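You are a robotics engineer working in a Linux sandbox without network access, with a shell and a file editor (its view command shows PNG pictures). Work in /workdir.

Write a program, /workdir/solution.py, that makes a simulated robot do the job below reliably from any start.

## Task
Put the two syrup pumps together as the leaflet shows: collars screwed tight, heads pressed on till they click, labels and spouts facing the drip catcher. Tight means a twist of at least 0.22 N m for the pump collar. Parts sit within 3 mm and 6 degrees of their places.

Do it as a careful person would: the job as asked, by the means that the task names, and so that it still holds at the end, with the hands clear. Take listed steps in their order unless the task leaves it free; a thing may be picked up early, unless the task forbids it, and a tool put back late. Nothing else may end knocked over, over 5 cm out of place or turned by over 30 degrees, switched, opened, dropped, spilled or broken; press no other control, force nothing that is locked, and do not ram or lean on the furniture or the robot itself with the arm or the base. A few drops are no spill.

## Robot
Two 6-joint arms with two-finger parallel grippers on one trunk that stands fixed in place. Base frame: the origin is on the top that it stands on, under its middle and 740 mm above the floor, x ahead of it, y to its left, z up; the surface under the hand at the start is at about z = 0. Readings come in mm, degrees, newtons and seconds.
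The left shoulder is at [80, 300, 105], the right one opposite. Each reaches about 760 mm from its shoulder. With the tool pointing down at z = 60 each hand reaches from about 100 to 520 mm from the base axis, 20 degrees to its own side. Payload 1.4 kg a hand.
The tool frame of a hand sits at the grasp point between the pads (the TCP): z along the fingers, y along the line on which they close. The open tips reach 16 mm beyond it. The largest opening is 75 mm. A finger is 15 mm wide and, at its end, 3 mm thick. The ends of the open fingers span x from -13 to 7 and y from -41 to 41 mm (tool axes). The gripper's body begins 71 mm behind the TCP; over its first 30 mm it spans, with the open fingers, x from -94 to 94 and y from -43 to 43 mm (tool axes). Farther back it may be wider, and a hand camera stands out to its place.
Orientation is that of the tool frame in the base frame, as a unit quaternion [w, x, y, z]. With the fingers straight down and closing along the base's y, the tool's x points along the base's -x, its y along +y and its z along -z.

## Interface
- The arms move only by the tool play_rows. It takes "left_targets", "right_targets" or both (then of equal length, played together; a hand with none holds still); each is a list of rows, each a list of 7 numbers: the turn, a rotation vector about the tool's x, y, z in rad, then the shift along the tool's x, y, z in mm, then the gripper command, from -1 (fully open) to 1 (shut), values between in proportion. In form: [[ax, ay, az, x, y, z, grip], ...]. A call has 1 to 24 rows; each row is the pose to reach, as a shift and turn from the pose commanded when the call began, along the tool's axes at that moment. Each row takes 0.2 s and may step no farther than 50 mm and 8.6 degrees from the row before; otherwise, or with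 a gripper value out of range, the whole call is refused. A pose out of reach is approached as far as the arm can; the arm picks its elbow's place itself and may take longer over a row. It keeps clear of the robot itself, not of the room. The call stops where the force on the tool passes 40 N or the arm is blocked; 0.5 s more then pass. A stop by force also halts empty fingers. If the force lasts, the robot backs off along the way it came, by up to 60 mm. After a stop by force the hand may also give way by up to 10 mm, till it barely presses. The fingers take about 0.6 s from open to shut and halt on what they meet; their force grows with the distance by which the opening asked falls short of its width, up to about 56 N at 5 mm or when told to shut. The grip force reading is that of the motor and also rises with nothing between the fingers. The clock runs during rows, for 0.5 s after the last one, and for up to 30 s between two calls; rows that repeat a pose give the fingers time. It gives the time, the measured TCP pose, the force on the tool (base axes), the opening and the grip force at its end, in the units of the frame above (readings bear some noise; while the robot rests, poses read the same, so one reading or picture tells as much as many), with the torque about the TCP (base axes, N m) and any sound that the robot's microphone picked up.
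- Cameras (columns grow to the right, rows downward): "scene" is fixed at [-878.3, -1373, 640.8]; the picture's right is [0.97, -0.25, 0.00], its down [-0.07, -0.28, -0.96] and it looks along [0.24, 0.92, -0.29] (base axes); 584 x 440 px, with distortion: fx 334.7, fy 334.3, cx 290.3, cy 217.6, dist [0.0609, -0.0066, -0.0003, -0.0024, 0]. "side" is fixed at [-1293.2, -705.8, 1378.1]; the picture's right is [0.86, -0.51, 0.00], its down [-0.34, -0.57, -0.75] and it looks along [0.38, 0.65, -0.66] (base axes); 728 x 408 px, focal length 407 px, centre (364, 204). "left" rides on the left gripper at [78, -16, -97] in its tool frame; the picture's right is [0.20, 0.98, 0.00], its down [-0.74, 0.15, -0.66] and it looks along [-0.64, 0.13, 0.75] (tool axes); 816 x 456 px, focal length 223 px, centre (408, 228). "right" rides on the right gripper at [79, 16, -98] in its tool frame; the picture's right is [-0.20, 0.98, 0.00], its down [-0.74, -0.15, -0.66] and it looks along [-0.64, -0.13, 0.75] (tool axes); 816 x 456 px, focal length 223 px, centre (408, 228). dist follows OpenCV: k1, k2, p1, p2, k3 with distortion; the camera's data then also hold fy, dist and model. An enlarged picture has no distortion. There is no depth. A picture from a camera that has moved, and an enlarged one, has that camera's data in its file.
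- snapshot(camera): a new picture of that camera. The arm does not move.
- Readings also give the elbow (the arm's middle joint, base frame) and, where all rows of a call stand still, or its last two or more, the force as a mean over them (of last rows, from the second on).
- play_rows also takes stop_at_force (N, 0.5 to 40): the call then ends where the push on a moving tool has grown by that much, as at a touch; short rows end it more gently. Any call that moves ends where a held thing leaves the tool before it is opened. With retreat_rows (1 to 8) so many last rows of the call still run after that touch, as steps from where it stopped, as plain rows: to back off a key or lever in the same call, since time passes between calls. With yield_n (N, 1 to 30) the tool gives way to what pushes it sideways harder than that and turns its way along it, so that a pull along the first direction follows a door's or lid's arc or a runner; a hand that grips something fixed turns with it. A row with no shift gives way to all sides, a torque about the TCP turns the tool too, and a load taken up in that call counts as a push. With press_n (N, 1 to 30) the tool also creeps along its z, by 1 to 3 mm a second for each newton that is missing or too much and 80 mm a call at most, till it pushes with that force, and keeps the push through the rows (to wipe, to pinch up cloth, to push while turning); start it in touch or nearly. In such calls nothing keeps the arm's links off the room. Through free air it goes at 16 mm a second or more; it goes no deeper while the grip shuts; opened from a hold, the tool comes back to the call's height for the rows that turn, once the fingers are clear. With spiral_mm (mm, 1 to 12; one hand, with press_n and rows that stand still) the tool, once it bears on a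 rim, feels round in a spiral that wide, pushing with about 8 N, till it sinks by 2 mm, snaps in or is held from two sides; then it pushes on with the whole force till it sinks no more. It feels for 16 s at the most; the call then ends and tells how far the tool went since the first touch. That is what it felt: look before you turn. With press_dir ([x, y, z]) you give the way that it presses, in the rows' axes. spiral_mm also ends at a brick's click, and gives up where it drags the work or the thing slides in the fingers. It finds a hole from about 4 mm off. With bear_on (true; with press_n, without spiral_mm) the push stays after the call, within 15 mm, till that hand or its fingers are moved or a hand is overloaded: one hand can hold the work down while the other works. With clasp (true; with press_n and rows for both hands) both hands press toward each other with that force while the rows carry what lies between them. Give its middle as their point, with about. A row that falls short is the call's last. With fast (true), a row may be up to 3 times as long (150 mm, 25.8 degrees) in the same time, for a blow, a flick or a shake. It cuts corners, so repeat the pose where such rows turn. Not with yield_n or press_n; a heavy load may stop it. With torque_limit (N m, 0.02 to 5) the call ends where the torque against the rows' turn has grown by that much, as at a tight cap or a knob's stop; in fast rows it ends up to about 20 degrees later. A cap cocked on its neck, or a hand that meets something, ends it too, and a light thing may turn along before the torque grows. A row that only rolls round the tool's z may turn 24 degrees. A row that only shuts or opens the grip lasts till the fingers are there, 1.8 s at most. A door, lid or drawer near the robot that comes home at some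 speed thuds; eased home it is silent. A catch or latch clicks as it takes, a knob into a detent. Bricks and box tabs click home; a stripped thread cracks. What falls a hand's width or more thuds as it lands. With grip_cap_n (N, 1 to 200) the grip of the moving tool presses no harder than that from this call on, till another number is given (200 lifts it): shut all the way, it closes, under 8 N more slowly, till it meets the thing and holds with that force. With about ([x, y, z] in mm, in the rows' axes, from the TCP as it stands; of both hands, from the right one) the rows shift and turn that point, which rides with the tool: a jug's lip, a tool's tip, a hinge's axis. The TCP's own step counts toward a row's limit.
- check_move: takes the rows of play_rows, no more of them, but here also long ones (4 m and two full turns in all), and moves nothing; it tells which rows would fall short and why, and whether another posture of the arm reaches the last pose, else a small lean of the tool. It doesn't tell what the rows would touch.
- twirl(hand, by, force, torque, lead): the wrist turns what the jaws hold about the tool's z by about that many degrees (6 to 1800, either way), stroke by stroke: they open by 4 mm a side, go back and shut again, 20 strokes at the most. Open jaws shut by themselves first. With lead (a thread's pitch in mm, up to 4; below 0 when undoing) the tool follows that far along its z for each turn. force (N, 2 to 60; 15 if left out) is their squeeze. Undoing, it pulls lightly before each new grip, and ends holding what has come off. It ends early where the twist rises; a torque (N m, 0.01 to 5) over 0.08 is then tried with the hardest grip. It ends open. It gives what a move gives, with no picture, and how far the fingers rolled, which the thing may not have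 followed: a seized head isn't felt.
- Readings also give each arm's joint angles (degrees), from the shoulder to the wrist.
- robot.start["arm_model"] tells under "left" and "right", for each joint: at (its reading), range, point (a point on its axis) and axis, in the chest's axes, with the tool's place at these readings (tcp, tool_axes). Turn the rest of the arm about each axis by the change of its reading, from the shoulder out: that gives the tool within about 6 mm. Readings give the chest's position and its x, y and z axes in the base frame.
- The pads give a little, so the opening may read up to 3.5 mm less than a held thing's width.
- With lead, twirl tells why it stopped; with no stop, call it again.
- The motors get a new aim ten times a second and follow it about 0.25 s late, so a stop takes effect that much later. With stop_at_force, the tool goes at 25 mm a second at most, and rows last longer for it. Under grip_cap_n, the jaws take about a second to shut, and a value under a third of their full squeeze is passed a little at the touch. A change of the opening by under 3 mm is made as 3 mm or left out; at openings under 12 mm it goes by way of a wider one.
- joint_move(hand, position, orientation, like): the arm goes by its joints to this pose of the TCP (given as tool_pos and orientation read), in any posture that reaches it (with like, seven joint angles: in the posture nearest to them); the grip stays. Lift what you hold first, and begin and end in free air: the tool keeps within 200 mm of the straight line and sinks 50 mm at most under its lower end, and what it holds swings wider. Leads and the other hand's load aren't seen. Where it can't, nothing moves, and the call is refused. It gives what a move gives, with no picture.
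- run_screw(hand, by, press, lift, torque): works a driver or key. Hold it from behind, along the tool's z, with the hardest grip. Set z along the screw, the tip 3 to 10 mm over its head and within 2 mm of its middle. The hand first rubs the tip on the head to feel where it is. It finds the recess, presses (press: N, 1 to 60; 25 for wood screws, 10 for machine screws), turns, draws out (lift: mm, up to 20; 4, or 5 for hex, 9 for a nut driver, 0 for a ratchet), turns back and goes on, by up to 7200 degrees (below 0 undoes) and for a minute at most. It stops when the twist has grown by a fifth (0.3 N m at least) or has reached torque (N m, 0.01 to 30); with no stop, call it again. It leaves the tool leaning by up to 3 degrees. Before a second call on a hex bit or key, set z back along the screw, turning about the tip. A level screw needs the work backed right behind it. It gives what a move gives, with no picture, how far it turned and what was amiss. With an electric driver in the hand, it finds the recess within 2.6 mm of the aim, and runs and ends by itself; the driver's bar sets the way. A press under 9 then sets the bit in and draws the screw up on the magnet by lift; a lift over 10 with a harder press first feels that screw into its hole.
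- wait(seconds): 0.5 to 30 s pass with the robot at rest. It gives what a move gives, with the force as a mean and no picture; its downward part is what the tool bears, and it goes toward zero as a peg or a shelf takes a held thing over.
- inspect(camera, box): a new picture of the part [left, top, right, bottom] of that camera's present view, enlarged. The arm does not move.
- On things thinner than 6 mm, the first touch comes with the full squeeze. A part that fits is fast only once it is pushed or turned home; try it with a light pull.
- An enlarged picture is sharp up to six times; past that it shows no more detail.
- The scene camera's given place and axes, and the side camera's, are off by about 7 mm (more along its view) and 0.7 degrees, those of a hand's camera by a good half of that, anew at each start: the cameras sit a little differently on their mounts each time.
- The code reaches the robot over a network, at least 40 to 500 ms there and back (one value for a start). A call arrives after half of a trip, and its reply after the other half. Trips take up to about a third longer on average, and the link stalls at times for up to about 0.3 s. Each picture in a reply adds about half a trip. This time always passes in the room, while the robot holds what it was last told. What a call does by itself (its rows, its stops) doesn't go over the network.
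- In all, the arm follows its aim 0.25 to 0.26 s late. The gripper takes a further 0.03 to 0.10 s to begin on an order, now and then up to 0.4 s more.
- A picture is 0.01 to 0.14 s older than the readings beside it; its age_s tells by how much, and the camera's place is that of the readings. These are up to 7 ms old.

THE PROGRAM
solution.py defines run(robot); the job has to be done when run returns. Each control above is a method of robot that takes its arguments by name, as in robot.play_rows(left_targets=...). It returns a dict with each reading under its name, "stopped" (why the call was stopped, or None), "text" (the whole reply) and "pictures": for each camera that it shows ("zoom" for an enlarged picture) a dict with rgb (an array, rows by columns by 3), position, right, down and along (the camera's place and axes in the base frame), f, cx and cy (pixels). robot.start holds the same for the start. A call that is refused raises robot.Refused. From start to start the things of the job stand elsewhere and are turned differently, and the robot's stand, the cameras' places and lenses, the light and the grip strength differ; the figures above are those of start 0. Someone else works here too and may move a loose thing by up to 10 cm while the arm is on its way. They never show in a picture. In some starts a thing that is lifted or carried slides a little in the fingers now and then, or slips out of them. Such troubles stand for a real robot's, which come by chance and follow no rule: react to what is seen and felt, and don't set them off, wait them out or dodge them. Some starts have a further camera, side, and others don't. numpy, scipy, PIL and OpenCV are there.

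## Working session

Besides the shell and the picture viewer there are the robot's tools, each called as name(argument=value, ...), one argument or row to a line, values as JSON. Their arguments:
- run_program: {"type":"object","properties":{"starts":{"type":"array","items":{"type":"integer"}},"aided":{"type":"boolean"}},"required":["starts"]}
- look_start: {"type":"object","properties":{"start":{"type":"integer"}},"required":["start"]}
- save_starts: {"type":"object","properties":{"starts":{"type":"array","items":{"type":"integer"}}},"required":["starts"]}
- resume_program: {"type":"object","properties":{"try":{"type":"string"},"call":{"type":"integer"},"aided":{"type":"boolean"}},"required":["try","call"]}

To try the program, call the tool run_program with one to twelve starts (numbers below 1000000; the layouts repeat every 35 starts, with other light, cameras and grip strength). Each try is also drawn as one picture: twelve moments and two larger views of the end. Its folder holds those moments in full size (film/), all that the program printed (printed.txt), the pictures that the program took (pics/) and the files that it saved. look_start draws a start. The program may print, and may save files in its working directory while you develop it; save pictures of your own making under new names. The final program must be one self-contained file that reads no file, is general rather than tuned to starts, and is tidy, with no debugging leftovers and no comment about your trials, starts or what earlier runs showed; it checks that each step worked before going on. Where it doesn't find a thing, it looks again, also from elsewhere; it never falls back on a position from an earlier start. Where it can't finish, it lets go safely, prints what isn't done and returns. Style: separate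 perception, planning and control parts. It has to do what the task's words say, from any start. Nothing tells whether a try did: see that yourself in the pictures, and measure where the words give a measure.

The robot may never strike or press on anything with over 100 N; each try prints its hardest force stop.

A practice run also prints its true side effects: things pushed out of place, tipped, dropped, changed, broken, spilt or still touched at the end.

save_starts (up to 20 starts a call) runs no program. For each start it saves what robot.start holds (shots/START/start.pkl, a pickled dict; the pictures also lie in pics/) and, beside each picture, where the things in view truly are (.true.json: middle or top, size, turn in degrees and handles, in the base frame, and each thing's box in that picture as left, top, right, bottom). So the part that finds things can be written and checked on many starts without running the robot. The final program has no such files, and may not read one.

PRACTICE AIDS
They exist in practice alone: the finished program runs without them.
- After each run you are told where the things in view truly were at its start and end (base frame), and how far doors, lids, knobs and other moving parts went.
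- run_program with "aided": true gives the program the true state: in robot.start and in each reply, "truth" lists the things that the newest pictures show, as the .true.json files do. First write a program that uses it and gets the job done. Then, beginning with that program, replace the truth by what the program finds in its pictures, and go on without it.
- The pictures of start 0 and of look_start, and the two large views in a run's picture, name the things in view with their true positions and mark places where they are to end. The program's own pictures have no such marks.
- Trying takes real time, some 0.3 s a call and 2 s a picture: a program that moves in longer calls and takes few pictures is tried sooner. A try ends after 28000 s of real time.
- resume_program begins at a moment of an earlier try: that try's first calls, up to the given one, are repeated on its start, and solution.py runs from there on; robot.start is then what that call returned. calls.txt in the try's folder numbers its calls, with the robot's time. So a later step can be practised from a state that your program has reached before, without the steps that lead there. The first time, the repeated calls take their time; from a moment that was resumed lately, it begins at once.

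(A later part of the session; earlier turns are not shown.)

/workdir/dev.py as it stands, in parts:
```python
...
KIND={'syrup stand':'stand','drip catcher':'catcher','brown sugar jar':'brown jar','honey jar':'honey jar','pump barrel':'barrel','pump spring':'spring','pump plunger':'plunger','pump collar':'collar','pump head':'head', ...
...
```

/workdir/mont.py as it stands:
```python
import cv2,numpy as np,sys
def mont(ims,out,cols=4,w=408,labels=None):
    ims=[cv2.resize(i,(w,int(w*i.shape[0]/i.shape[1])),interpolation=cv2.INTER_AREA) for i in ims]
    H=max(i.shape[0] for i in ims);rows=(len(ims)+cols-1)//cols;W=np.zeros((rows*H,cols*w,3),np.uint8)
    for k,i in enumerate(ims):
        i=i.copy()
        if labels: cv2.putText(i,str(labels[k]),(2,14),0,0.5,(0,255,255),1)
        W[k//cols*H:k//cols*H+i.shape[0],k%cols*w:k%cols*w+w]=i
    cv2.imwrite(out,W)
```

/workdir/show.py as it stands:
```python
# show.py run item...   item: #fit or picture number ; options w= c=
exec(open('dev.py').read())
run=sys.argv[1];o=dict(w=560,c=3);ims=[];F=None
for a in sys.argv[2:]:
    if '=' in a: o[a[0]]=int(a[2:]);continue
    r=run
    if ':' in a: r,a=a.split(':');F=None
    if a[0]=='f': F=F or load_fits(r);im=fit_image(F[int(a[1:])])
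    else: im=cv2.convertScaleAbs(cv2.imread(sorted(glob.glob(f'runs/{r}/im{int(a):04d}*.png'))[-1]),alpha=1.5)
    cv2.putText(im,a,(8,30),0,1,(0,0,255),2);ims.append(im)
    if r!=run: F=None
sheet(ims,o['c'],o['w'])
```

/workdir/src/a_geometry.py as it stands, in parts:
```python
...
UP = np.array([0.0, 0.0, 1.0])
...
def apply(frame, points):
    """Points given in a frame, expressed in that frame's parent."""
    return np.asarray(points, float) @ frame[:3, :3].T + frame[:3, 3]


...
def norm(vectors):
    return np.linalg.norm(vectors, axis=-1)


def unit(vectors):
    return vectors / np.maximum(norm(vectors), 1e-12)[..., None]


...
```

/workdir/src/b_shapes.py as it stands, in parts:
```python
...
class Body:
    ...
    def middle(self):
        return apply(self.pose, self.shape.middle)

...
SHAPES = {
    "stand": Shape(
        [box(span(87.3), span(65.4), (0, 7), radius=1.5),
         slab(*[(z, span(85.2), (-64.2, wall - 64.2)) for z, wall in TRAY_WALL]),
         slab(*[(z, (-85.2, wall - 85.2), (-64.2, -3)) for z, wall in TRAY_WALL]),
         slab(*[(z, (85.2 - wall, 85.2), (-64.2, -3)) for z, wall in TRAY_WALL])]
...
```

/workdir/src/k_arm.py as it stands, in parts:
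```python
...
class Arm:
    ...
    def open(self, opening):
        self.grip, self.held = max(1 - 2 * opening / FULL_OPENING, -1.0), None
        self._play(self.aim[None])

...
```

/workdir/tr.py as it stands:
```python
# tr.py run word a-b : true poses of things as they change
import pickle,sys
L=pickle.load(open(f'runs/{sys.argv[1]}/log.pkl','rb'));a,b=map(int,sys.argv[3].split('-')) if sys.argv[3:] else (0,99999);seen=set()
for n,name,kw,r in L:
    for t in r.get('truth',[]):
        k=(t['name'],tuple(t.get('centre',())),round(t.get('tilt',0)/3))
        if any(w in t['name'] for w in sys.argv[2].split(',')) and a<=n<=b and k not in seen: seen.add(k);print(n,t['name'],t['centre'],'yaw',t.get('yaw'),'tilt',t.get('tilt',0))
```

```bash
cd /workdir && export OMP_NUM_THREADS=1; awk '/STEP 6/,/STEP 8/' runs/018_start41/notes.txt | cut -c1-170 | head -120
```

```text
385 t570 STEP 6 fit the spring of the brown jar
385 t570 move spring right tilt 40 final True
388 t577 #56 measure spring s0.64 n164 d[ 0.   0.  -0.   1.7  2.3  1.7] at [ 435.1 -143.6   -2.6]
394 t584 #57 measure spring s0.63 n164 d[-0.1 -0.1  0.  -0.   0.3  0.1] at [ 435.1 -143.3   -2.5]
399 t591 gripped 13.6 of 14.0 miss 0.9
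401 t593 #58 held spring s0.72 n107 d[ 0.4 -3.3 -0.3 -1.2 -0.1  0.4] at [ 434.  -141.7   17.9]
403 t597 #59 held spring s0.76 n107 d[-0.1 -1.5  0.2  0.4 -0.2  0.1] at [406.2  21.3 172.3]
404 t597 #60 measure brown jar s0.63 n142 d[-0.1  0.1 -0.3 -1.  -1.1 -0.9] at [404.5  21.5   7. ]
405 t597 #61 measure barrel s0.83 n121 d[ 0.2 -0.1 -0.  -0.1 -0.3  0.3] at [404.6  21.7  23.6]
412 t605 #62 held spring s0.78 n106 d[-0.2  0.1  0.1 -0.   0.1 -0. ] at [403.2  22.4 166.8]
413 t605 #63 measure brown jar s0.65 n107 d[-0.1 -0.   0.   0.2  0.4  0.2] at [404.7  21.8   7.2]
414 t605 #64 measure barrel s0.82 n121 d[ 0.2 -0.1 -0.  -0.1 -0.3  0.3] at [404.6  21.9  23.9]
420 t612 over spring [  0.    0.2   0.1  -0.7   0.2 156.1]
421 t614   lower left 17.7 asked 16.1 push 0.0 side [0.  0.6] strain [ 0.2 -0.2  0.8]
422 t615   lower left 12.1 asked 13.1 push 0.0 side [-0.  -0.5] strain [-0.3 -0.5  0.8]
423 t616   lower left 9.6 asked 10.1 push 0.0 side [ 0.1 -0.4] strain [-0.2 -0.4  0.7]
424 t617   lower left 9.0 asked 7.1 push 0.0 side [1.  0.2] strain [-0.1 -0.2  0.4]
425 t619   lower left 8.6 asked 6.5 push 1.5 side [0.8 0.2] strain [-0.1 -0.3 -1.2]
426 t620   lower left 8.4 asked 6.1 push 3.0 side [0.7 0. ] strain [-0.2 -0.3 -2.9]
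428 t626   lower left 8.8 asked 5.3 push 0.0 side [0.8 0.5] strain [ 0.1 -0.2  0. ]
429 t627   lower left 8.5 asked 6.3 push 1.5 side [ 0.7 -0.2] strain [-0.2 -0.4 -1.6]
430 t628   lower left 8.1 asked 6.0 push 3.0 side [ 1.5 -0.4] strain [-0.1 -0.3 -2.6]
431 t629   lower left 7.7 asked 5.6 push 4.5 side [ 1.4 -0.6] strain [-0.2 -0.3 -4.5]
431 t629 blocked spring [  0.3  -0.5  -0.3   1.7  -0.4 144.9]
434 t632 #65 held spring s0.76 n106 d[ 0.2  0.1 -0.1  0.1 -0.2 -0.3] at [403.2  19.4 169. ]
435 t632 #66 measure brown jar s0.66 n108 d[-0.  -0.   0.3  0.2 -0.4 -0.2] at [404.9  21.3   7. ]
436 t632 #67 measure barrel s0.82 n121 d[ 0.2 -0.1  0.  -0.1 -0.3  0.3] at [404.8  21.4  23.6]
439 t635 #68 held spring s0.78 n107 d[-0.2 -0.2  0.1  0.2  0.3  0.1] at [404.7  21.5 168. ]
440 t635 #69 measure brown jar s0.67 n106 d[-0.2 -0.  -0.2 -0.5  0.   0. ] at [404.4  21.1   7. ]
441 t635 #70 measure barrel s0.83 n121 d[ 0.2 -0.1 -0.   0.  -0.3  0.3] at [404.4  21.5  23.7]
447 t643 over spring [  0.1  -0.3  -0.1   0.1  -0.1 157.6]
448 t644   lower left 18.6 asked 17.6 push 0.0 side [0.  0.6] strain [-0.2  0.1  0. ]
449 t645   lower left 17.0 asked 14.6 push 0.0 side [-0.3  0.3] strain [0.2 0.5 0.2]
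450 t646   lower left 9.3 asked 11.6 push 0.0 side [0.5 0.8] strain [-0.3 -0.4  1.3]
451 t648   lower left 9.0 asked 8.6 push 0.0 side [0.7 0.7] strain [-0.2 -0.2  0.5]
452 t649   lower left 8.8 asked 5.6 push 0.0 side [1.2 1. ] strain [-0.1  0.  -0. ]
453 t650   lower left 8.3 asked 6.3 push 1.5 side [1.  0.8] strain [-0.3 -0.2 -1.7]
454 t651   lower left 8.2 asked 5.8 push 3.0 side [0.7 0.3] strain [-0.3 -0.2 -3.4]
456 t657   lower left 8.7 asked 5.1 push 0.0 side [1.9 0.6] strain [-0.1 -0.3 -0.8]
457 t658   lower left 8.6 asked 6.2 push 1.5 side [ 2.1 -0.1] strain [-0.4 -0.4 -2.1]
458 t659   lower left 8.3 asked 6.1 push 3.0 side [ 2.2 -0.4] strain [-0.4 -0.2 -3.6]
459 t660   lower left 7.8 asked 5.8 push 4.5 side [ 2.2 -0.4] strain [-0.5 -0.2 -5. ]
459 t660 blocked spring [  0.5  -0.6   0.2   2.5  -0.1 145. ]
462 t664 #71 held spring s0.78 n106 d[ 0.   0.2 -0.1  0.1  0.1 -0.5] at [403.8  21.1 169.6]
463 t664 #72 measure brown jar s0.62 n135 d[-0.1  0.1  0.2 -0.1  0.1  0.2] at [404.1  21.1   7.2]
464 t664 #73 measure barrel s0.84 n121 d[ 0.2  0.  -0.   0.2 -0.3  0.3] at [404.5  21.1  23.8]
470 t670 #74 held spring s0.77 n106 d[ 0.2 -0.1 -0.1  0.3 -0.1 -0. ] at [404.   22.7 167.5]
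471 t670 #75 measure brown jar s0.65 n105 d[-0.2 -0.   0.1 -0.2  0.6 -0.1] at [404.   21.5   7.1]
472 t670 #76 measure barrel s0.83 n121 d[ 0.2  0.1  0.   0.3 -0.4  0.4] at [404.1  21.8  23.7]
473 t672 over spring [ -0.2   0.1   0.1   0.2  -0.1 155.6]
474 t673   lower left 16.2 asked 15.6 push 0.0 side [ 0.5 -0.2] strain [-0.1 -0.3  1.8]
475 t674   lower left 13.1 asked 12.6 push 0.0 side [ 0.  -0.7] strain [-0.1 -0.3  1.6]
476 t675   lower left 10.1 asked 9.6 push 0.0 side [-0.  -0.9] strain [-0.  -0.2  1.4]
477 t676   lower left 9.0 asked 6.6 push 0.0 side [ 0.3 -0.9] strain [-0.1 -0.1  0.8]
478 t677   lower left 8.9 asked 3.6 push 0.0 side [ 0.8 -0. ] strain [-0.1  0.1  0. ]
479 t679   lower left 8.6 asked 6.4 push 1.5 side [ 0.7 -0.4] strain [-0.5 -0.3 -1.3]
480 t680   lower left 8.1 asked 6.1 push 3.0 side [ 0.8 -0.9] strain [-0.5 -0.4 -2.6]
482 t686   lower left 8.6 asked 4.9 push 0.0 side [0.1 0.1] strain [-0.4 -0.3 -0.1]
483 t687   lower left 8.4 asked 6.1 push 1.5 side [-0.3 -0.9] strain [-0.3 -0.2 -1. ]
484 t688   lower left 8.1 asked 5.9 push 3.0 side [-0.1 -1.7] strain [-0.3 -0.2 -2.5]
485 t689   lower left 7.7 asked 5.6 push 4.5 side [-0.3 -1.7] strain [-0.3 -0.  -4.3]
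485 t689 blocked spring [  0.2  -0.5  -0.1  -0.1  -1.6 144.8]
488 t692 #77 held spring s0.77 n106 d[ 0.1 -0.2 -0.2 -0.2  0.3 -0.7] at [405.1  21.2 168.6]
489 t692 #78 measure brown jar s0.59 n139 d[-0.  -0.  -0.2  0.9 -0.8 -0.2] at [404.9  20.6   6.9]
489 t692 #79 measure brown jar s0.62 n139 d[-0.1 -0.1 -0.2  0.9 -0.8 -0.2] at [405.   20.6   6.8]
490 t692 #80 measure barrel s0.80 n121 d[ 0.5 -0.1  0.  -0.  -0.7  0.2] at [404.9  20.6  23.3]
497 t700 #81 held spring s0.78 n105 d[ 0.1 -0.3 -0.   0.5 -0.  -0.1] at [404.5  16.9 168.6]
498 t700 #82 measure brown jar s0.61 n109 d[ 0.  -0.1  0.  -0.3  0.4 -0.1] at [404.8  21.    6.7]
499 t700 #83 measure barrel s0.81 n121 d[ 0.5 -0.1 -0.  -0.1 -0.6  0.2] at [404.6  20.9  23.2]
505 t707 over spring [ -0.1  -0.1   0.2  -0.6   0.9 157. ]
506 t708   lower left 18.6 asked 17.0 push 0.0 side [ 0.8 -0.2] strain [-0.3 -0.2  0.1]
507 t709   lower left 12.6 asked 14.0 push 0.0 side [ 1.1 -0.4] strain [-0.4 -0.5  0.8]
508 t711   lower left 10.3 asked 11.0 push 0.0 side [ 1.6 -0. ] strain [-0.3 -0.4  0.7]
509 t712   lower left 10.1 asked 8.0 push 0.0 side [ 1.5 -0.1] strain [-0.3 -0.2  0.1]
510 t713   lower left 9.8 asked 7.6 push 1.5 side [ 1.5 -0.2] strain [-0.3 -0.2 -1.5]
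511 t714   lower left 9.5 asked 7.3 push 3.0 side [ 1.5 -0.6] strain [-0.1 -0.  -2.8]
513 t720   lower left 10.2 asked 6.4 push 0.0 side [1.3 0.1] strain [-0.1 -0.2 -0.6]
514 t721   lower left 9.9 asked 7.7 push 1.5 side [ 1.5 -0.7] strain [-0.4 -0.3 -2.1]
515 t722   lower left 9.3 asked 7.4 push 3.0 side [ 1.  -0.4] strain [-0.4 -0.3 -3.7]
516 t723   lower left 8.9 asked 6.8 push 4.5 side [ 1.6 -1.2] strain [-0.4 -0.3 -4.8]
516 t723 blocked spring [  0.2  -0.2  -0.    1.7  -1.1 146. ]
519 t726 #84 held spring s0.78 n106 d[ 0.1 -0.1 -0.1  0.1 -0.  -0.2] at [402.2  16.9 169.6]
520 t726 #85 measure brown jar s0.60 n108 d[ 0.  -0.1  0.3 -0.1 -0.  -0.2] at [404.8  21.1   6.5]
521 t726 #86 measure barrel s0.81 n121 d[ 0.5 -0.1 -0.   0.  -0.7  0.4] at [404.7  20.9  23.1]
525 t730 #87 held spring s0.78 n106 d[ 0.2  0.2 -0.2 -0.2  0.  -0. ] at [403.7  20.6 168.3]
526 t730 #88 measure brown jar s0.61 n104 d[-0.1 -0.1 -0.1 -0.5 -0.2  0.4] at [404.4  20.8   6.9]
527 t730 #89 measure barrel s0.81 n121 d[ 0.5 -0.1  0.   0.1 -0.7  0.2] at [404.3  20.9  23.4]
533 t738 over spring [  0.1  -0.   -0.1  -0.4  -1.4 157.7]
534 t739   lower left 20.7 asked 17.7 push 0.0 side [-0.1 -1.3] strain [ 0.   0.1 -0.4]
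535 t740   lower left 16.0 asked 18.2 push 1.5 side [-0.1 -3.6] strain [-0.   0.1 -0.3]
536 t741   lower left 15.3 asked 15.2 push 0.0 side [2.1 1.2] strain [-0.2 -0.2  0.6]
537 t743   lower left 14.6 asked 12.2 push 0.0 side [1.6 0.8] strain [-0.1  0.   0.2]
538 t744   lower left 10.0 asked 12.1 push 1.5 side [-0.1 -1.3] strain [-0.1  0.2 -0.8]
539 t745   lower left 10.2 asked 9.1 push 0.0 side [1.6 0.1] strain [-0.3 -0.1  0.4]
540 t746   lower left 9.8 asked 6.1 push 0.0 side [2.  0.5] strain [-0.2  0.2 -0.2]
541 t747   lower left 9.6 asked 7.3 push 1.5 side [1.9 0.6] strain [-0.4  0.  -1.4]
542 t749   lower left 8.8 asked 7.1 push 3.0 side [1.8 0.5] strain [-0.5 -0.1 -2.9]
544 t754   lower left 9.1 asked 5.3 push 0.0 side [0.7 2. ] strain [-0.4 -0.2 -0.4]
545 t755   lower left 8.8 asked 6.6 push 1.5 side [0.3 1.5] strain [-0.4 -0.3 -1.6]
546 t756   lower left 8.7 asked 6.3 push 3.0 side [0.8 1.3] strain [-0.3 -0.2 -3. ]
547 t758   lower left 8.3 asked 6.2 push 4.5 side [0.9 1.1] strain [-0.4 -0.3 -4.5]
547 t758 blocked spring [  0.4  -0.7   0.1   1.2   1.4 145.5]
550 t761 #90 held spring s0.71 n106 d[ 0.4  0.8 -0.3  0.  -0.  -0.6] at [401.5  19.2 169.5]
551 t761 #91 measure brown jar s0.61 n107 d[ 0.  -0.2 -0.1  0.1  0.2 -0. ] at [404.7  21.    6.9]
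552 t761 #92 measure barrel s0.80 n121 d[ 0.5 -0.1 -0.  -0.  -0.7  0.2] at [404.4  20.9  23.4]
559 t768 #93 held spring s0.73 n106 d[-0.1 -0.1  0.1  0.7 -0.  -0.1] at [404.7  19.6 167.9]
560 t768 #94 measure brown jar s0.63 n106 d[-0.  -0.1 -0.2 -0.5 -0.4  0. ] at [404.3  20.5   6.9]
561 t768 #95 measure barrel s0.82 n120 d[ 0.5 -0.1 -0.   0.  -0.7  0.2] at [404.2  20.5  23.3]
567 t776 over spring [  0.1  -0.1   0.   -0.5   0.5 156.1]
568 t777   lower left 16.4 asked 16.1 push 0.0 side [ 0.1 -0.1] strain [-0.2 -0.8  0.7]
569 t778   lower left 13.2 asked 13.1 push 0.0 side [ 1.  -1.2] strain [-0.3 -0.6  1. ]
570 t779   lower left 10.8 asked 10.1 push 0.0 side [ 1.1 -1.1] strain [-0.2 -0.3  0.9]
571 t780   lower left 10.5 asked 7.1 push 0.0 side [ 1.5 -0.3] strain [-0.2 -0.1  0.4]
572 t782   lower left 10.2 asked 8.0 push 1.5 side [ 1.4 -0. ] strain [-0.3 -0.3 -0.9]
573 t783   lower left 9.9 asked 7.7 push 3.0 side [ 1.1 -0. ] strain [-0.5 -0.3 -2.3]
575 t788   lower left 10.1 asked 6.7 push 0.0 side [-0.2  0.1] strain [-0.2 -0.2  0.3]
576 t790   lower left 9.9 asked 7.6 push 1.5 side [-0.3 -0.5] strain [-0.4 -0.3 -1.2]
577 t791   lower left 9.4 asked 7.4 push 3.0 side [-0.3 -0.6] strain [-0.4 -0.3 -2.6]
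578 t792   lower left 8.7 asked 6.9 push 4.5 side [-0.  -0.9] strain [-0.5 -0.3 -4. ]
578 t792 blocked spring [ -0.2  -0.5   0.1   0.2  -1.  145.7]
```

```bash
cd /workdir && export OMP_NUM_THREADS=1; cat dev.py | head -80; python3 - <<'P'
import pickle
L=pickle.load(open('runs/018_start41/log.pkl','rb'))
for n,name,kw,r in L[400:460]:
    if r.get('truth'):
        print(n,name,[t for t in r['truth'] if 'spring' in t['name'] or 'barrel' in t['name']][:3]);break
P
```

```text
import glob,pickle,sys,os,time,json
for _f in sorted(glob.glob('/workdir/src/[a-z]_*.py')): exec(compile(open(_f).read(),_f,'exec'))
np.set_printoptions(precision=2,suppress=True,linewidth=170)
from mont import mont
def unquat(q): return Rotation.from_quat([q[1],q[2],q[3],q[0]]).as_matrix()
def old_views(run):
    L=pickle.load(open(f'runs/{run}/log.pkl','rb'));V=[];play={h:0 for h in HANDS};last={h:0.4 for h in HANDS}
    for e in L:
        if e['kind']=='play':
            h=e['hand'];q=e['r'][h+'_joint angles'][0];play[h]=np.clip(play[h]-(q-last[h])/0.1,-1,1);last[h]=q;continue
        h=e['hand'];p=list(e['r']['pics'].values())[0]
        T=pose(Rotation.from_matrix(np.c_[p['right'],p['down'],p['along']]).as_matrix(),p['position'])
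        v=View(h,cv2.imread(f"runs/{run}/im{e['n']:04d}.png")[...,::-1].copy(),p['f'],np.array([p['cx'],p['cy']])-0.5,joint_angles(h,T@inverse(CAMERA_MOUNT[h])),play[h],75.,T)
        v.n=e['n'];v.kind=e['kind'];V.append(v)
    return V
def cal_views(run):
    D,M=pickle.load(open(f'pics/cal_{run}.pkl','rb'));V=[]
    for d in D:
        v=View(d['hand'],d['rgb'],d['focal'],d['centre'],d['joints'],d['play'],75.,d['camera']);v.mount=ArmModel(v.hand,M[v.hand]).mount();v.n=d['n'];v.kind=d['kind'];v.good=d['good'];V.append(v)
    return V
def truth0(run):
    L=pickle.load(open(f'runs/{run}/log.pkl','rb'));out={}
    for e in L:
        for t in e['r'].get('truth',[]): out[(t['name'],tuple(t['centre']))]=t
    return list(out.values())
def rectify(v,O,ex,ey,xr,yr,s=8,grid=10,gain=1.6):
    X,Y=np.meshgrid(np.arange(xr[0],xr[1],1/s),np.arange(yr[1],yr[0],-1/s));P=np.array(O)+X[...,None]*ex+Y[...,None]*ey
    uv,_=v.project(P);im=cv2.convertScaleAbs(cv2.remap(v.rgb,uv.astype('f4'),None,cv2.INTER_CUBIC)[...,::-1].copy(),alpha=gain)
    for x in range(int(np.ceil(xr[0]/grid))*grid,int(xr[1]),grid):
        for y in range(int(np.ceil(yr[0]/grid))*grid,int(yr[1])+1,grid): cv2.circle(im,(int((x-xr[0])*s),int((yr[1]-y)*s)),1,(0,255,0) if x and y else (0,0,255),-1)
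    return im
def best_views(V,X,n=6,rad=0,key=None):
    c=[]
    for v in V:
        uv,d=v.project(np.array(X,float));r=rad*v.focal/max(d,1)
        if v.kind=='zoom' and v.good and v.inside(uv,d,r+2): c.append((key(v) if key else -v.focal/d,v))
    return [v for _,v in sorted(c,key=lambda a:a[0])[:n]]
def draw(im,v,body,col=(0,255,0),others=(),sp=1,rad=0):
    eye=v.camera[:3,3];P,_=body.shape.edges(apply(inverse(body.pose),eye),sp);P=apply(body.pose,P)
    h=body.hides(P,eye,-0.35)
    for o in others: h|=o.hides(P,eye,0)
    uv,d=v.project(P[~h])
    for u in uv[v.inside(uv,d)]:
        if rad: cv2.circle(im,(int(round(u[0])),int(round(u[1]))),rad,col,-1)
        else: im[int(round(u[1])),int(round(u[0]))]=col
    return im
def bgr(v,gain=1.4): return cv2.convertScaleAbs(v.rgb[...,::-1].copy(),alpha=gain)
KIND={'syrup stand':'stand','drip catcher':'catcher','brown sugar jar':'brown jar','honey jar':'honey jar','pump barrel':'barrel','pump spring':'spring','pump plunger':'plunger','pump collar':'collar','pump head':'head','parts drainer':'drainer'}
def truth_body(t):
    k=KIND.get(t['name'])
    if k is None: return None,None
    S=SHAPES[k];R=turn(2,t['yaw'])@turn(0,t['tilt'])
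    return k,Body(S,pose(R,np.array(t['centre'])-R@S.middle))
def crop(im,v,b,pad=1.15,size=300):
    uv,d=v.project(apply(b.pose,b.shape.surface));lo,hi=uv.min(0),uv.max(0);c=(lo+hi)/2;r=max((hi-lo).max()/2*pad,12)
    s=size/2/r;Mx=np.array([[s,0,size/2-c[0]*s],[0,s,size/2-c[1]*s]]);return Mx
def overlay(v,b,others=(),size=300,gain=1.5,pad=1.15):
    Mx=crop(None,v,b,pad,size);im=cv2.warpAffine(bgr(v,gain),Mx,(size,size),flags=cv2.INTER_CUBIC)
    P,px,_,_=visible_edges(v,b,others,250)
    for u in px@Mx[:,:2].T+Mx[:,2]:
        if 0<=u[0]<size-1 and 0<=u[1]<size-1: im[int(round(u[1])),int(round(u[0]))]=(0,255,0)
    return im
def survey_views(run):
    V=[]
    for n,h,f,c,q,play,qo in pickle.load(open(f'runs/{run}/survey.pkl','rb')):
        m=ArmModel(h);v=View(h,cv2.imread(f'runs/{run}/im{n:04d}{h}.png')[...,::-1].copy(),f,c,q,play,75.,m.camera(q,play),m.mount());v.qo=qo;V.append(v)
    return V
def calibrated(run,redo=False):
    V=survey_views(run);p=f'pics/cal_{run}.pkl'
    if redo or not os.path.exists(p):
        c=Calibration();t=time.time()
        for v in V: c.add(v)
        r=c.solve();print(run,'miss %.2f'%r,len(c.pairs),sum(len(x[2]) for x in c.pairs),'%.1fs'%(time.time()-t));pickle.dump(([v.camera for v in V],{h:c.models[h].values for h in HANDS}),open(p,'wb'))
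    C,M=pickle.load(open(p,'rb'));M={h:ArmModel(h,M[h]) for h in HANDS}
    for v,c in zip(V,C):
        v.camera=c;v.mount=M[v.hand].mount();o=OTHER[v.hand]
        v.robot=ROBOT_BASE+link_bodies(v.hand,v.joints)+arm_bodies(o,v.qo,M[o].tool(v.qo),75)
    return V,M
def truths(run):
    out=[]
400 play_rows [{'name': 'pump barrel', 'centre': [398.0, 28.0, 91.0], 'size': [32.0, 32.0, 133.0], 'yaw': 64.0, 'tilt': 0, 'foot_top_z': [24.0, 157.0]}, {'name': 'pump spring', 'centre': [364.0, 313.0, 15.0], 'size': [14.0, 14.0, 30.0], 'yaw': -163.0, 'tilt': 0, 'foot_top_z': [0.0, 30.0]}, {'name': 'pump barrel', 'centre': [401.0, -64.0, 91.0], 'size': [32.0, 32.0, 133.0], 'yaw': 88.0, 'tilt': 0, 'foot_top_z': [24.0, 157.0]}]
```

```bash
cd /workdir && export OMP_NUM_THREADS=1; python3 tr.py 018_start41 spring,barrel 419-432 | cut -c1-100; python3 tr.py 018_start41 spring 440-620 | cut -c1-100 | awk 'NR%3==0' | head -50; awk '/STEP 6/,/STEP 8/' runs/018_start41/notes.txt | cut -c1-170 | sed -n 121,175p; python3 show.py 018_start41 f62 f64 425 431 c=2 w=700
```

```text
419 pump barrel [398.0, 28.0, 91.0] yaw 64.0 tilt 0
419 pump spring [364.0, 313.0, 15.0] yaw -163.0 tilt 0
419 pump barrel [401.0, -64.0, 91.0] yaw 88.0 tilt 0
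419 pump spring [396.0, 22.0, 179.0] yaw 54.0 tilt 5
420 pump spring [396.0, 22.0, 182.0] yaw 54.0 tilt 5
421 pump spring [397.0, 22.0, 180.0] yaw 54.0 tilt 5
422 pump spring [396.0, 21.0, 175.0] yaw 54.0 tilt 5
423 pump spring [397.0, 21.0, 172.0] yaw 54.0 tilt 5
424 pump spring [398.0, 22.0, 172.0] yaw 54.0 tilt 4
427 pump barrel [398.0, 27.0, 91.0] yaw 64.0 tilt 0
431 pump barrel [398.0, 27.0, 90.0] yaw 64.0 tilt 0
442 pump spring [397.0, 22.0, 179.0] yaw 55.0 tilt 5
446 pump spring [396.0, 21.0, 184.0] yaw 55.0 tilt 5
450 pump spring [397.0, 22.0, 172.0] yaw 55.0 tilt 6
455 pump spring [398.0, 22.0, 172.0] yaw 55.0 tilt 4
461 pump spring [396.0, 22.0, 188.0] yaw 56.0 tilt 5
468 pump spring [397.0, 23.0, 184.0] yaw 56.0 tilt 6
474 pump spring [398.0, 23.0, 179.0] yaw 56.0 tilt 6
482 pump spring [399.0, 24.0, 172.0] yaw 56.0 tilt 5
491 pump spring [396.0, 22.0, 185.0] yaw 57.0 tilt 6
495 pump spring [397.0, 18.0, 187.0] yaw 57.0 tilt 6
502 pump spring [396.0, 20.0, 181.0] yaw 57.0 tilt 7
506 pump spring [398.0, 19.0, 181.0] yaw 57.0 tilt 7
518 pump spring [395.0, 19.0, 187.0] yaw 57.0 tilt 7
529 pump spring [396.0, 22.0, 178.0] yaw 57.0 tilt 7
532 pump spring [396.0, 22.0, 182.0] yaw 57.0 tilt 7
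535 pump spring [395.0, 19.0, 178.0] yaw 57.0 tilt 8
543 pump spring [398.0, 23.0, 171.0] yaw 58.0 tilt 8
553 pump spring [396.0, 23.0, 185.0] yaw 59.0 tilt 9
556 pump spring [400.0, 20.0, 186.0] yaw 59.0 tilt 8
563 pump spring [399.0, 21.0, 178.0] yaw 59.0 tilt 9
566 pump spring [399.0, 22.0, 181.0] yaw 59.0 tilt 8
570 pump spring [399.0, 21.0, 172.0] yaw 59.0 tilt 9
580 pump spring [397.0, 20.0, 187.0] yaw 59.0 tilt 8
590 pump spring [399.0, 26.0, 178.0] yaw 59.0 tilt 9
595 pump spring [399.0, 26.0, 184.0] yaw 59.0 tilt 9
599 pump spring [399.0, 26.0, 176.0] yaw 59.0 tilt 9
602 pump spring [400.0, 26.0, 168.0] yaw 59.0 tilt 9
605 pump spring [400.0, 26.0, 161.0] yaw 59.0 tilt 8
581 t795 #96 held spring s0.75 n106 d[ 0.1 -0.2 -0.1 -0.1  0.3 -0.5] at [403.8  18.3 169.2]
582 t795 #97 measure brown jar s0.62 n104 d[ 0.  -0.   0.1 -0.2  0.3 -0.1] at [404.2  20.8   6.8]
583 t795 #98 measure barrel s0.81 n121 d[ 0.6 -0.1  0.  -0.  -0.7  0.3] at [404.2  20.8  23.4]
587 t799 #99 held spring s0.73 n106 d[-0.2 -0.1  0.2  0.2 -0.  -0.2] at [405.2  22.8 168.1]
588 t799 #100 measure brown jar s0.62 n132 d[-0.1 -0.1 -0.1 -0.2 -0.2  0.1] at [404.   20.5   6.9]
589 t799 #101 measure barrel s0.81 n120 d[ 0.5 -0.1  0.   0.1 -0.7  0.2] at [404.1  20.6  23.4]
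595 t806 over spring [  0.1  -0.4   0.1  -0.1   0.7 159.7]
596 t808   lower left 22.6 asked 19.6 push 0.0 side [-0.2  0.9] strain [-0.3 -0.2  0.3]
597 t809   lower left 18.9 asked 20.1 push 1.5 side [-1.8 -1. ] strain [-0.4 -0.2 -0.5]
598 t810   lower left 15.9 asked 17.1 push 0.0 side [0.2 1.4] strain [-0.6 -0.5  1.5]
599 t811   lower left 14.8 asked 14.1 push 0.0 side [0.1 0.9] strain [-0.4 -0.3  1.5]
600 t812   lower left 11.0 asked 11.1 push 0.0 side [ 1.1 -0.2] strain [-0.4 -0.4  1.4]
601 t814   lower left 8.3 asked 8.1 push 0.0 side [ 1.5 -0.1] strain [-0.4 -0.4  1.5]
602 t815   lower left 6.4 asked 5.1 push 0.0 side [1.  0.4] strain [-0.3 -0.5  0.9]
603 t816   lower left 3.1 asked 2.1 push 0.0 side [1.5 0.7] strain [-0.4 -0.6  1.1]
604 t817   lower left 0.2 asked -0.9 push 0.0 side [1.1 0.1] strain [-0.4 -0.5  0.9]
604 t817 in spring [  0.5   0.   -0.2   1.1   0.4 137.3]
609 t825 #102 measure barrel s0.77 n220 d[ 0.1 -0.2  0.   0.1 -0.4  1.7] at [404.4  20.3  25. ]
610 t825 #103 measure spring s0.50 n104 d[ 0.3 -0.2  0.  -0.9 -1.1  0.3] at [404.1  21.5  88.7]
610 t825 #104 measure spring s0.70 n103 d[-0.8  0.6  0.  -1.6 -1.7  5.7] at [403.3  20.6  94. ]
610 t825 CHECKPOINT 6
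610 t825 STEP 7 fit the spring of the honey jar
610 t825 move spring left tilt 40 final True
615 t838 #105 measure spring s0.67 n169 d[ 0.  -0.1 -0.  -0.3  0.5 -0.8] at [374.2 310.3  -0.6]
618 t841 #106 measure spring s0.65 n169 d[-0.  -0.1 -0.   0.   0.  -0.1] at [374.3 310.3  -0.7]
621 t846 gripped 13.6 of 14.0 miss 1.0
623 t848 #107 held spring s0.70 n108 d[ 0.2  1.  -0.2 -1.2  0.  -0.9] at [371.7 309.4  21. ]
625 t854 #108 held spring s0.57 n104 d[ 0.  -0.8 -0.1  2.2  0.   1.2] at [404.8 -68.8 169.3]
625 t854 #109 held spring s0.71 n102 d[-0.1  8.9 -0.   2.1  0.2  3.4] at [404.9 -67.9 167.9]
626 t854 #110 measure honey jar s0.57 n130 d[-0.1  0.1  0.7  0.9  1.   0.5] at [406.7 -69.    7.6]
626 t854 #111 measure honey jar s0.57 n130 d[-0.1  0.1  0.7  0.9  1.1  0.5] at [406.7 -68.9   7.6]
627 t854 #112 measure barrel s0.81 n120 d[-0.4 -0.2  0.  -0.5  0.4  0.1] at [406.6 -68.9  24. ]
634 t861 #113 held spring s0.68 n104 d[-0.1  0.6  0.1 -0.1  0.1  0.3] at [404.6 -69.3 169.2]
634 t861 #114 held spring s0.70 n111 d[-0.1  0.3 -0.1 -2.2  0.2  2.9] at [405.2 -72.7 169.2]
635 t861 #115 measure honey jar s0.59 n144 d[-0.1 -0.1 -0.2  0.1 -0.1 -0.1] at [406.9 -69.3   7.5]
635 t861 #116 measure honey jar s0.58 n144 d[-0.2 -0.1 -0.2  0.1 -0.2 -0.1] at [406.9 -69.5   7.5]
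636 t861 #117 measure barrel s0.79 n118 d[-0.4 -0.2  0.  -0.3  0.4  0. ] at [406.6 -69.1  23.8]
642 t869 over spring [ -0.1   0.    0.3   0.6   0.8 156.5]
643 t870   lower left 19.4 asked 16.5 push 0.0 side [0.5 0.8] strain [ 0.2 -0.8 -0.2]
644 t872   lower left 12.6 asked 16.9 push 1.5 side [-1.4  2. ] strain [ 0.  -0.3 -0.8]
645 t873   lower left 13.8 asked 13.9 push 0.0 side [-0.6  0.6] strain [ 0.2 -0.5  0.4]
646 t874   lower left 12.1 asked 10.9 push 0.0 side [ 0.7 -0.9] strain [ 0.2 -0.4  0.3]
647 t875   lower left 8.1 asked 7.9 push 0.0 side [ 0.3 -0.7] strain [ 0.1 -0.2  0.5]
648 t876   lower left 5.3 asked 4.9 push 0.0 side [ 0.7 -1.1] strain [ 0.1 -0.1  0.4]
649 t878   lower left 0.8 asked 1.9 push 0.0 side [ 0.4 -1. ] strain [-0.   0.   0.6]
650 t879   lower left -0.6 asked 0.4 push 0.0 side [ 0.2 -0.9] strain [ 0.  -0.   0.6]
650 t879 in spring [ -0.1   0.   -0.1   0.2  -1.  136.5]
655 t887 #118 measure barrel s0.85 n202 d[-0.1  0.1  0.  -0.   1.6  1.6] at [406.8 -67.8  25.4]
656 t887 #119 measure spring s0.61 n77 d[ 0.1  0.2  0.   0.7 -0.3 -0.1] at [406.8 -68.4  88.7]
656 t887 CHECKPOINT 7
656 t887 STEP 8 fit the plunger of the brown jarTraceback (most recent call last):
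  File "/workdir/show.py", line 9, in <module>
    else: im=cv2.convertScaleAbs(cv2.imread(sorted(glob.glob(f'runs/{r}/im{int(a):04d}*.png'))[-1]),alpha=1.5)
                                            ~~~~~~~~~~~~~~~~~~~~~~~~~~~~~~~~~~~~~~~~~~~~~~~~~~^^^^
IndexError: list index out of range
```

View /workdir/pics/a.png

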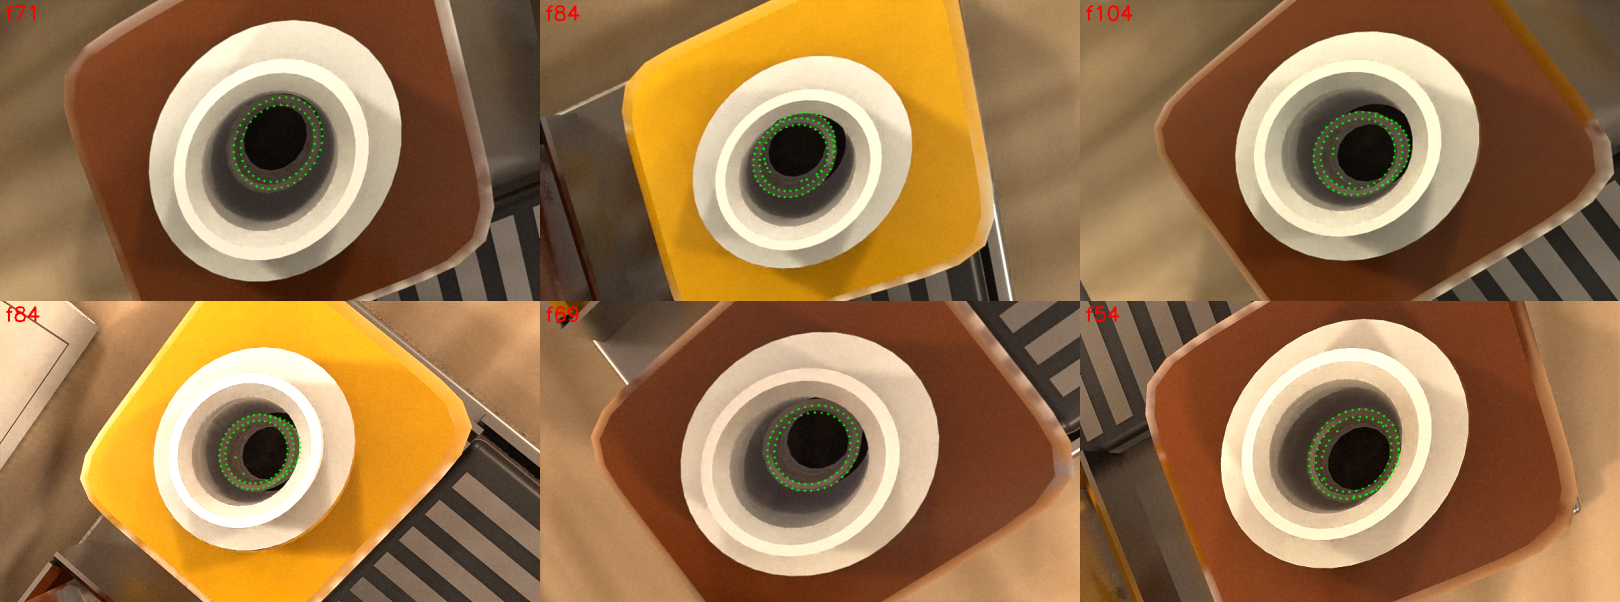

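```bash
cd /workdir && export OMP_NUM_THREADS=1; cat > bias.py <<'P'
# relative error (held part - seat part) at each insertion, in camera-sight axes
exec(open('dev.py').read())
import re
NAME={v:k for k,v in KIND.items()}
kind=sys.argv[1];seatkind=sys.argv[2]
for d in sorted(sum((glob.glob(f'runs/{a}_start*') for a in sys.argv[3:]),[])):
    F=pickle.load(open(d+'/fits.pkl','rb'));L={e[0]:e[3] for e in pickle.load(open(d+'/log.pkl','rb'))}
    last={}
    for l in open(d+'/notes.txt'):
        m=re.match(r'(\d+) t\d+ #(\d+) (\w+) ([a-z ]+) s([\d.]+)',l)
        if m:
            k=(m[3],m[4].split()[-1]);f=F[int(m[2])]
            if k not in last or last[k][0]!=int(m[1]) or f['support']>last[k][1]['support']+.03: last[k]=(int(m[1]),f)
        if f' over {kind} ' in l:
            es=[]
            for k in (('held',kind),('measure',seatkind)):
                n,f=last[k];S=SHAPES[f['kind']];c=apply(f['pose'],(0,0,{'spring':15,'head':13.5}.get(f['kind'],S.middle[2]))) if f['kind']!='head' else apply(f['pose'],S.middle)
                T=[np.array(t['centre']) for t in L[n].get('truth',[]) if t['name']==NAME[f['kind']]]
                if not T: break
                es.append(c-min(T,key=lambda t:norm(t-c)))
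            else:
                f=last[('held',kind)][1];eye=f['views'][0]['camera'][:3,3];s=unit(apply(f['pose'],SHAPES[f['kind']].middle)-eye);a=unit(np.cross(UP,s));e=es[0]-es[1]
                print(d[5:],l.split()[0],'sight %.1f across %.1f perp %.1f | level %.1f z %.1f elev %.0f'%(e@s,e@a,e@np.cross(s,a),e@unit(s*(1,1,0)),e[2],np.degrees(np.arcsin(-s[2]))))
P
python3 bias.py spring barrel 018; python3 show.py 018_start41 f57 f62 f106 f114 c=2 w=700
```

```text
018_start35 461 sight 2.0 across -0.8 perp -0.2 | level 1.8 z -0.9 elev 20
018_start35 499 sight 2.8 across 0.3 perp 1.3 | level 3.1 z 0.4 elev 17
018_start36 527 sight 1.0 across -0.3 perp 0.2 | level 0.9 z -0.3 elev 26
018_start36 564 sight 3.2 across -0.3 perp 2.0 | level 3.7 z 0.9 elev 18
018_start36 591 sight 4.4 across 0.5 perp 1.5 | level 4.6 z 0.1 elev 17
018_start36 616 sight 4.8 across 0.6 perp 2.2 | level 5.2 z 1.1 elev 13
018_start39 490 sight 0.1 across 0.1 perp 1.6 | level 0.7 z 1.4 elev 23
018_start39 546 sight 2.8 across 0.3 perp 1.3 | level 1.8 z 2.4 elev -28
018_start40 445 sight 1.5 across 0.1 perp -0.2 | level 1.2 z -0.8 elev 28
018_start40 488 sight 0.6 across -0.1 perp 0.9 | level 0.9 z 0.6 elev 23
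018_start41 420 sight 6.5 across 0.3 perp -0.3 | level 6.0 z -2.6 elev 21
018_start41 447 sight 5.8 across 0.5 perp -0.1 | level 5.4 z -2.1 elev 21
018_start41 473 sight 5.8 across 0.1 perp 0.3 | level 5.6 z -1.8 elev 21
018_start41 505 sight 4.6 across 0.7 perp 0.5 | level 4.5 z -1.2 elev 21
018_start41 533 sight 4.5 across 1.2 perp 0.1 | level 4.2 z -1.6 elev 21
018_start41 567 sight 4.6 across 0.9 perp 0.7 | level 4.5 z -1.0 elev 20
018_start41 595 sight 2.9 across 0.6 perp 0.3 | level 2.8 z -0.7 elev 21
018_start41 642 sight 0.8 across 0.0 perp 1.0 | level 0.9 z 0.9 elev 6
018_start42 403 sight 0.0 across -0.2 perp 0.6 | level 0.3 z 0.5 elev 25
018_start42 446 sight 1.5 across 0.1 perp 1.0 | level 1.8 z 0.4 elev 22
018_start43 431 sight -3.6 across 0.1 perp 0.4 | level -3.0 z 2.0 elev 27
018_start43 473 sight -1.3 across 0.6 perp 1.1 | level -0.7 z 1.6 elev 27
018_start44 488 sight 1.9 across -0.4 perp 0.1 | level 1.8 z -0.7 elev 27
018_start44 533 sight 1.7 across -0.5 perp 0.1 | level 1.6 z -0.7 elev 28
018_start45 422 sight 0.9 across 0.6 perp -0.3 | level 0.7 z -0.6 elev 26
018_start45 469 sight -0.7 across -0.5 perp 1.0 | level -0.5 z 1.1 elev 13
018_start46 368 sight 1.2 across 0.5 perp 0.3 | level 1.2 z -0.3 elev 26
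018_start46 407 sight 1.6 across 0.8 perp 0.3 | level 1.5 z -0.4 elev 25
```

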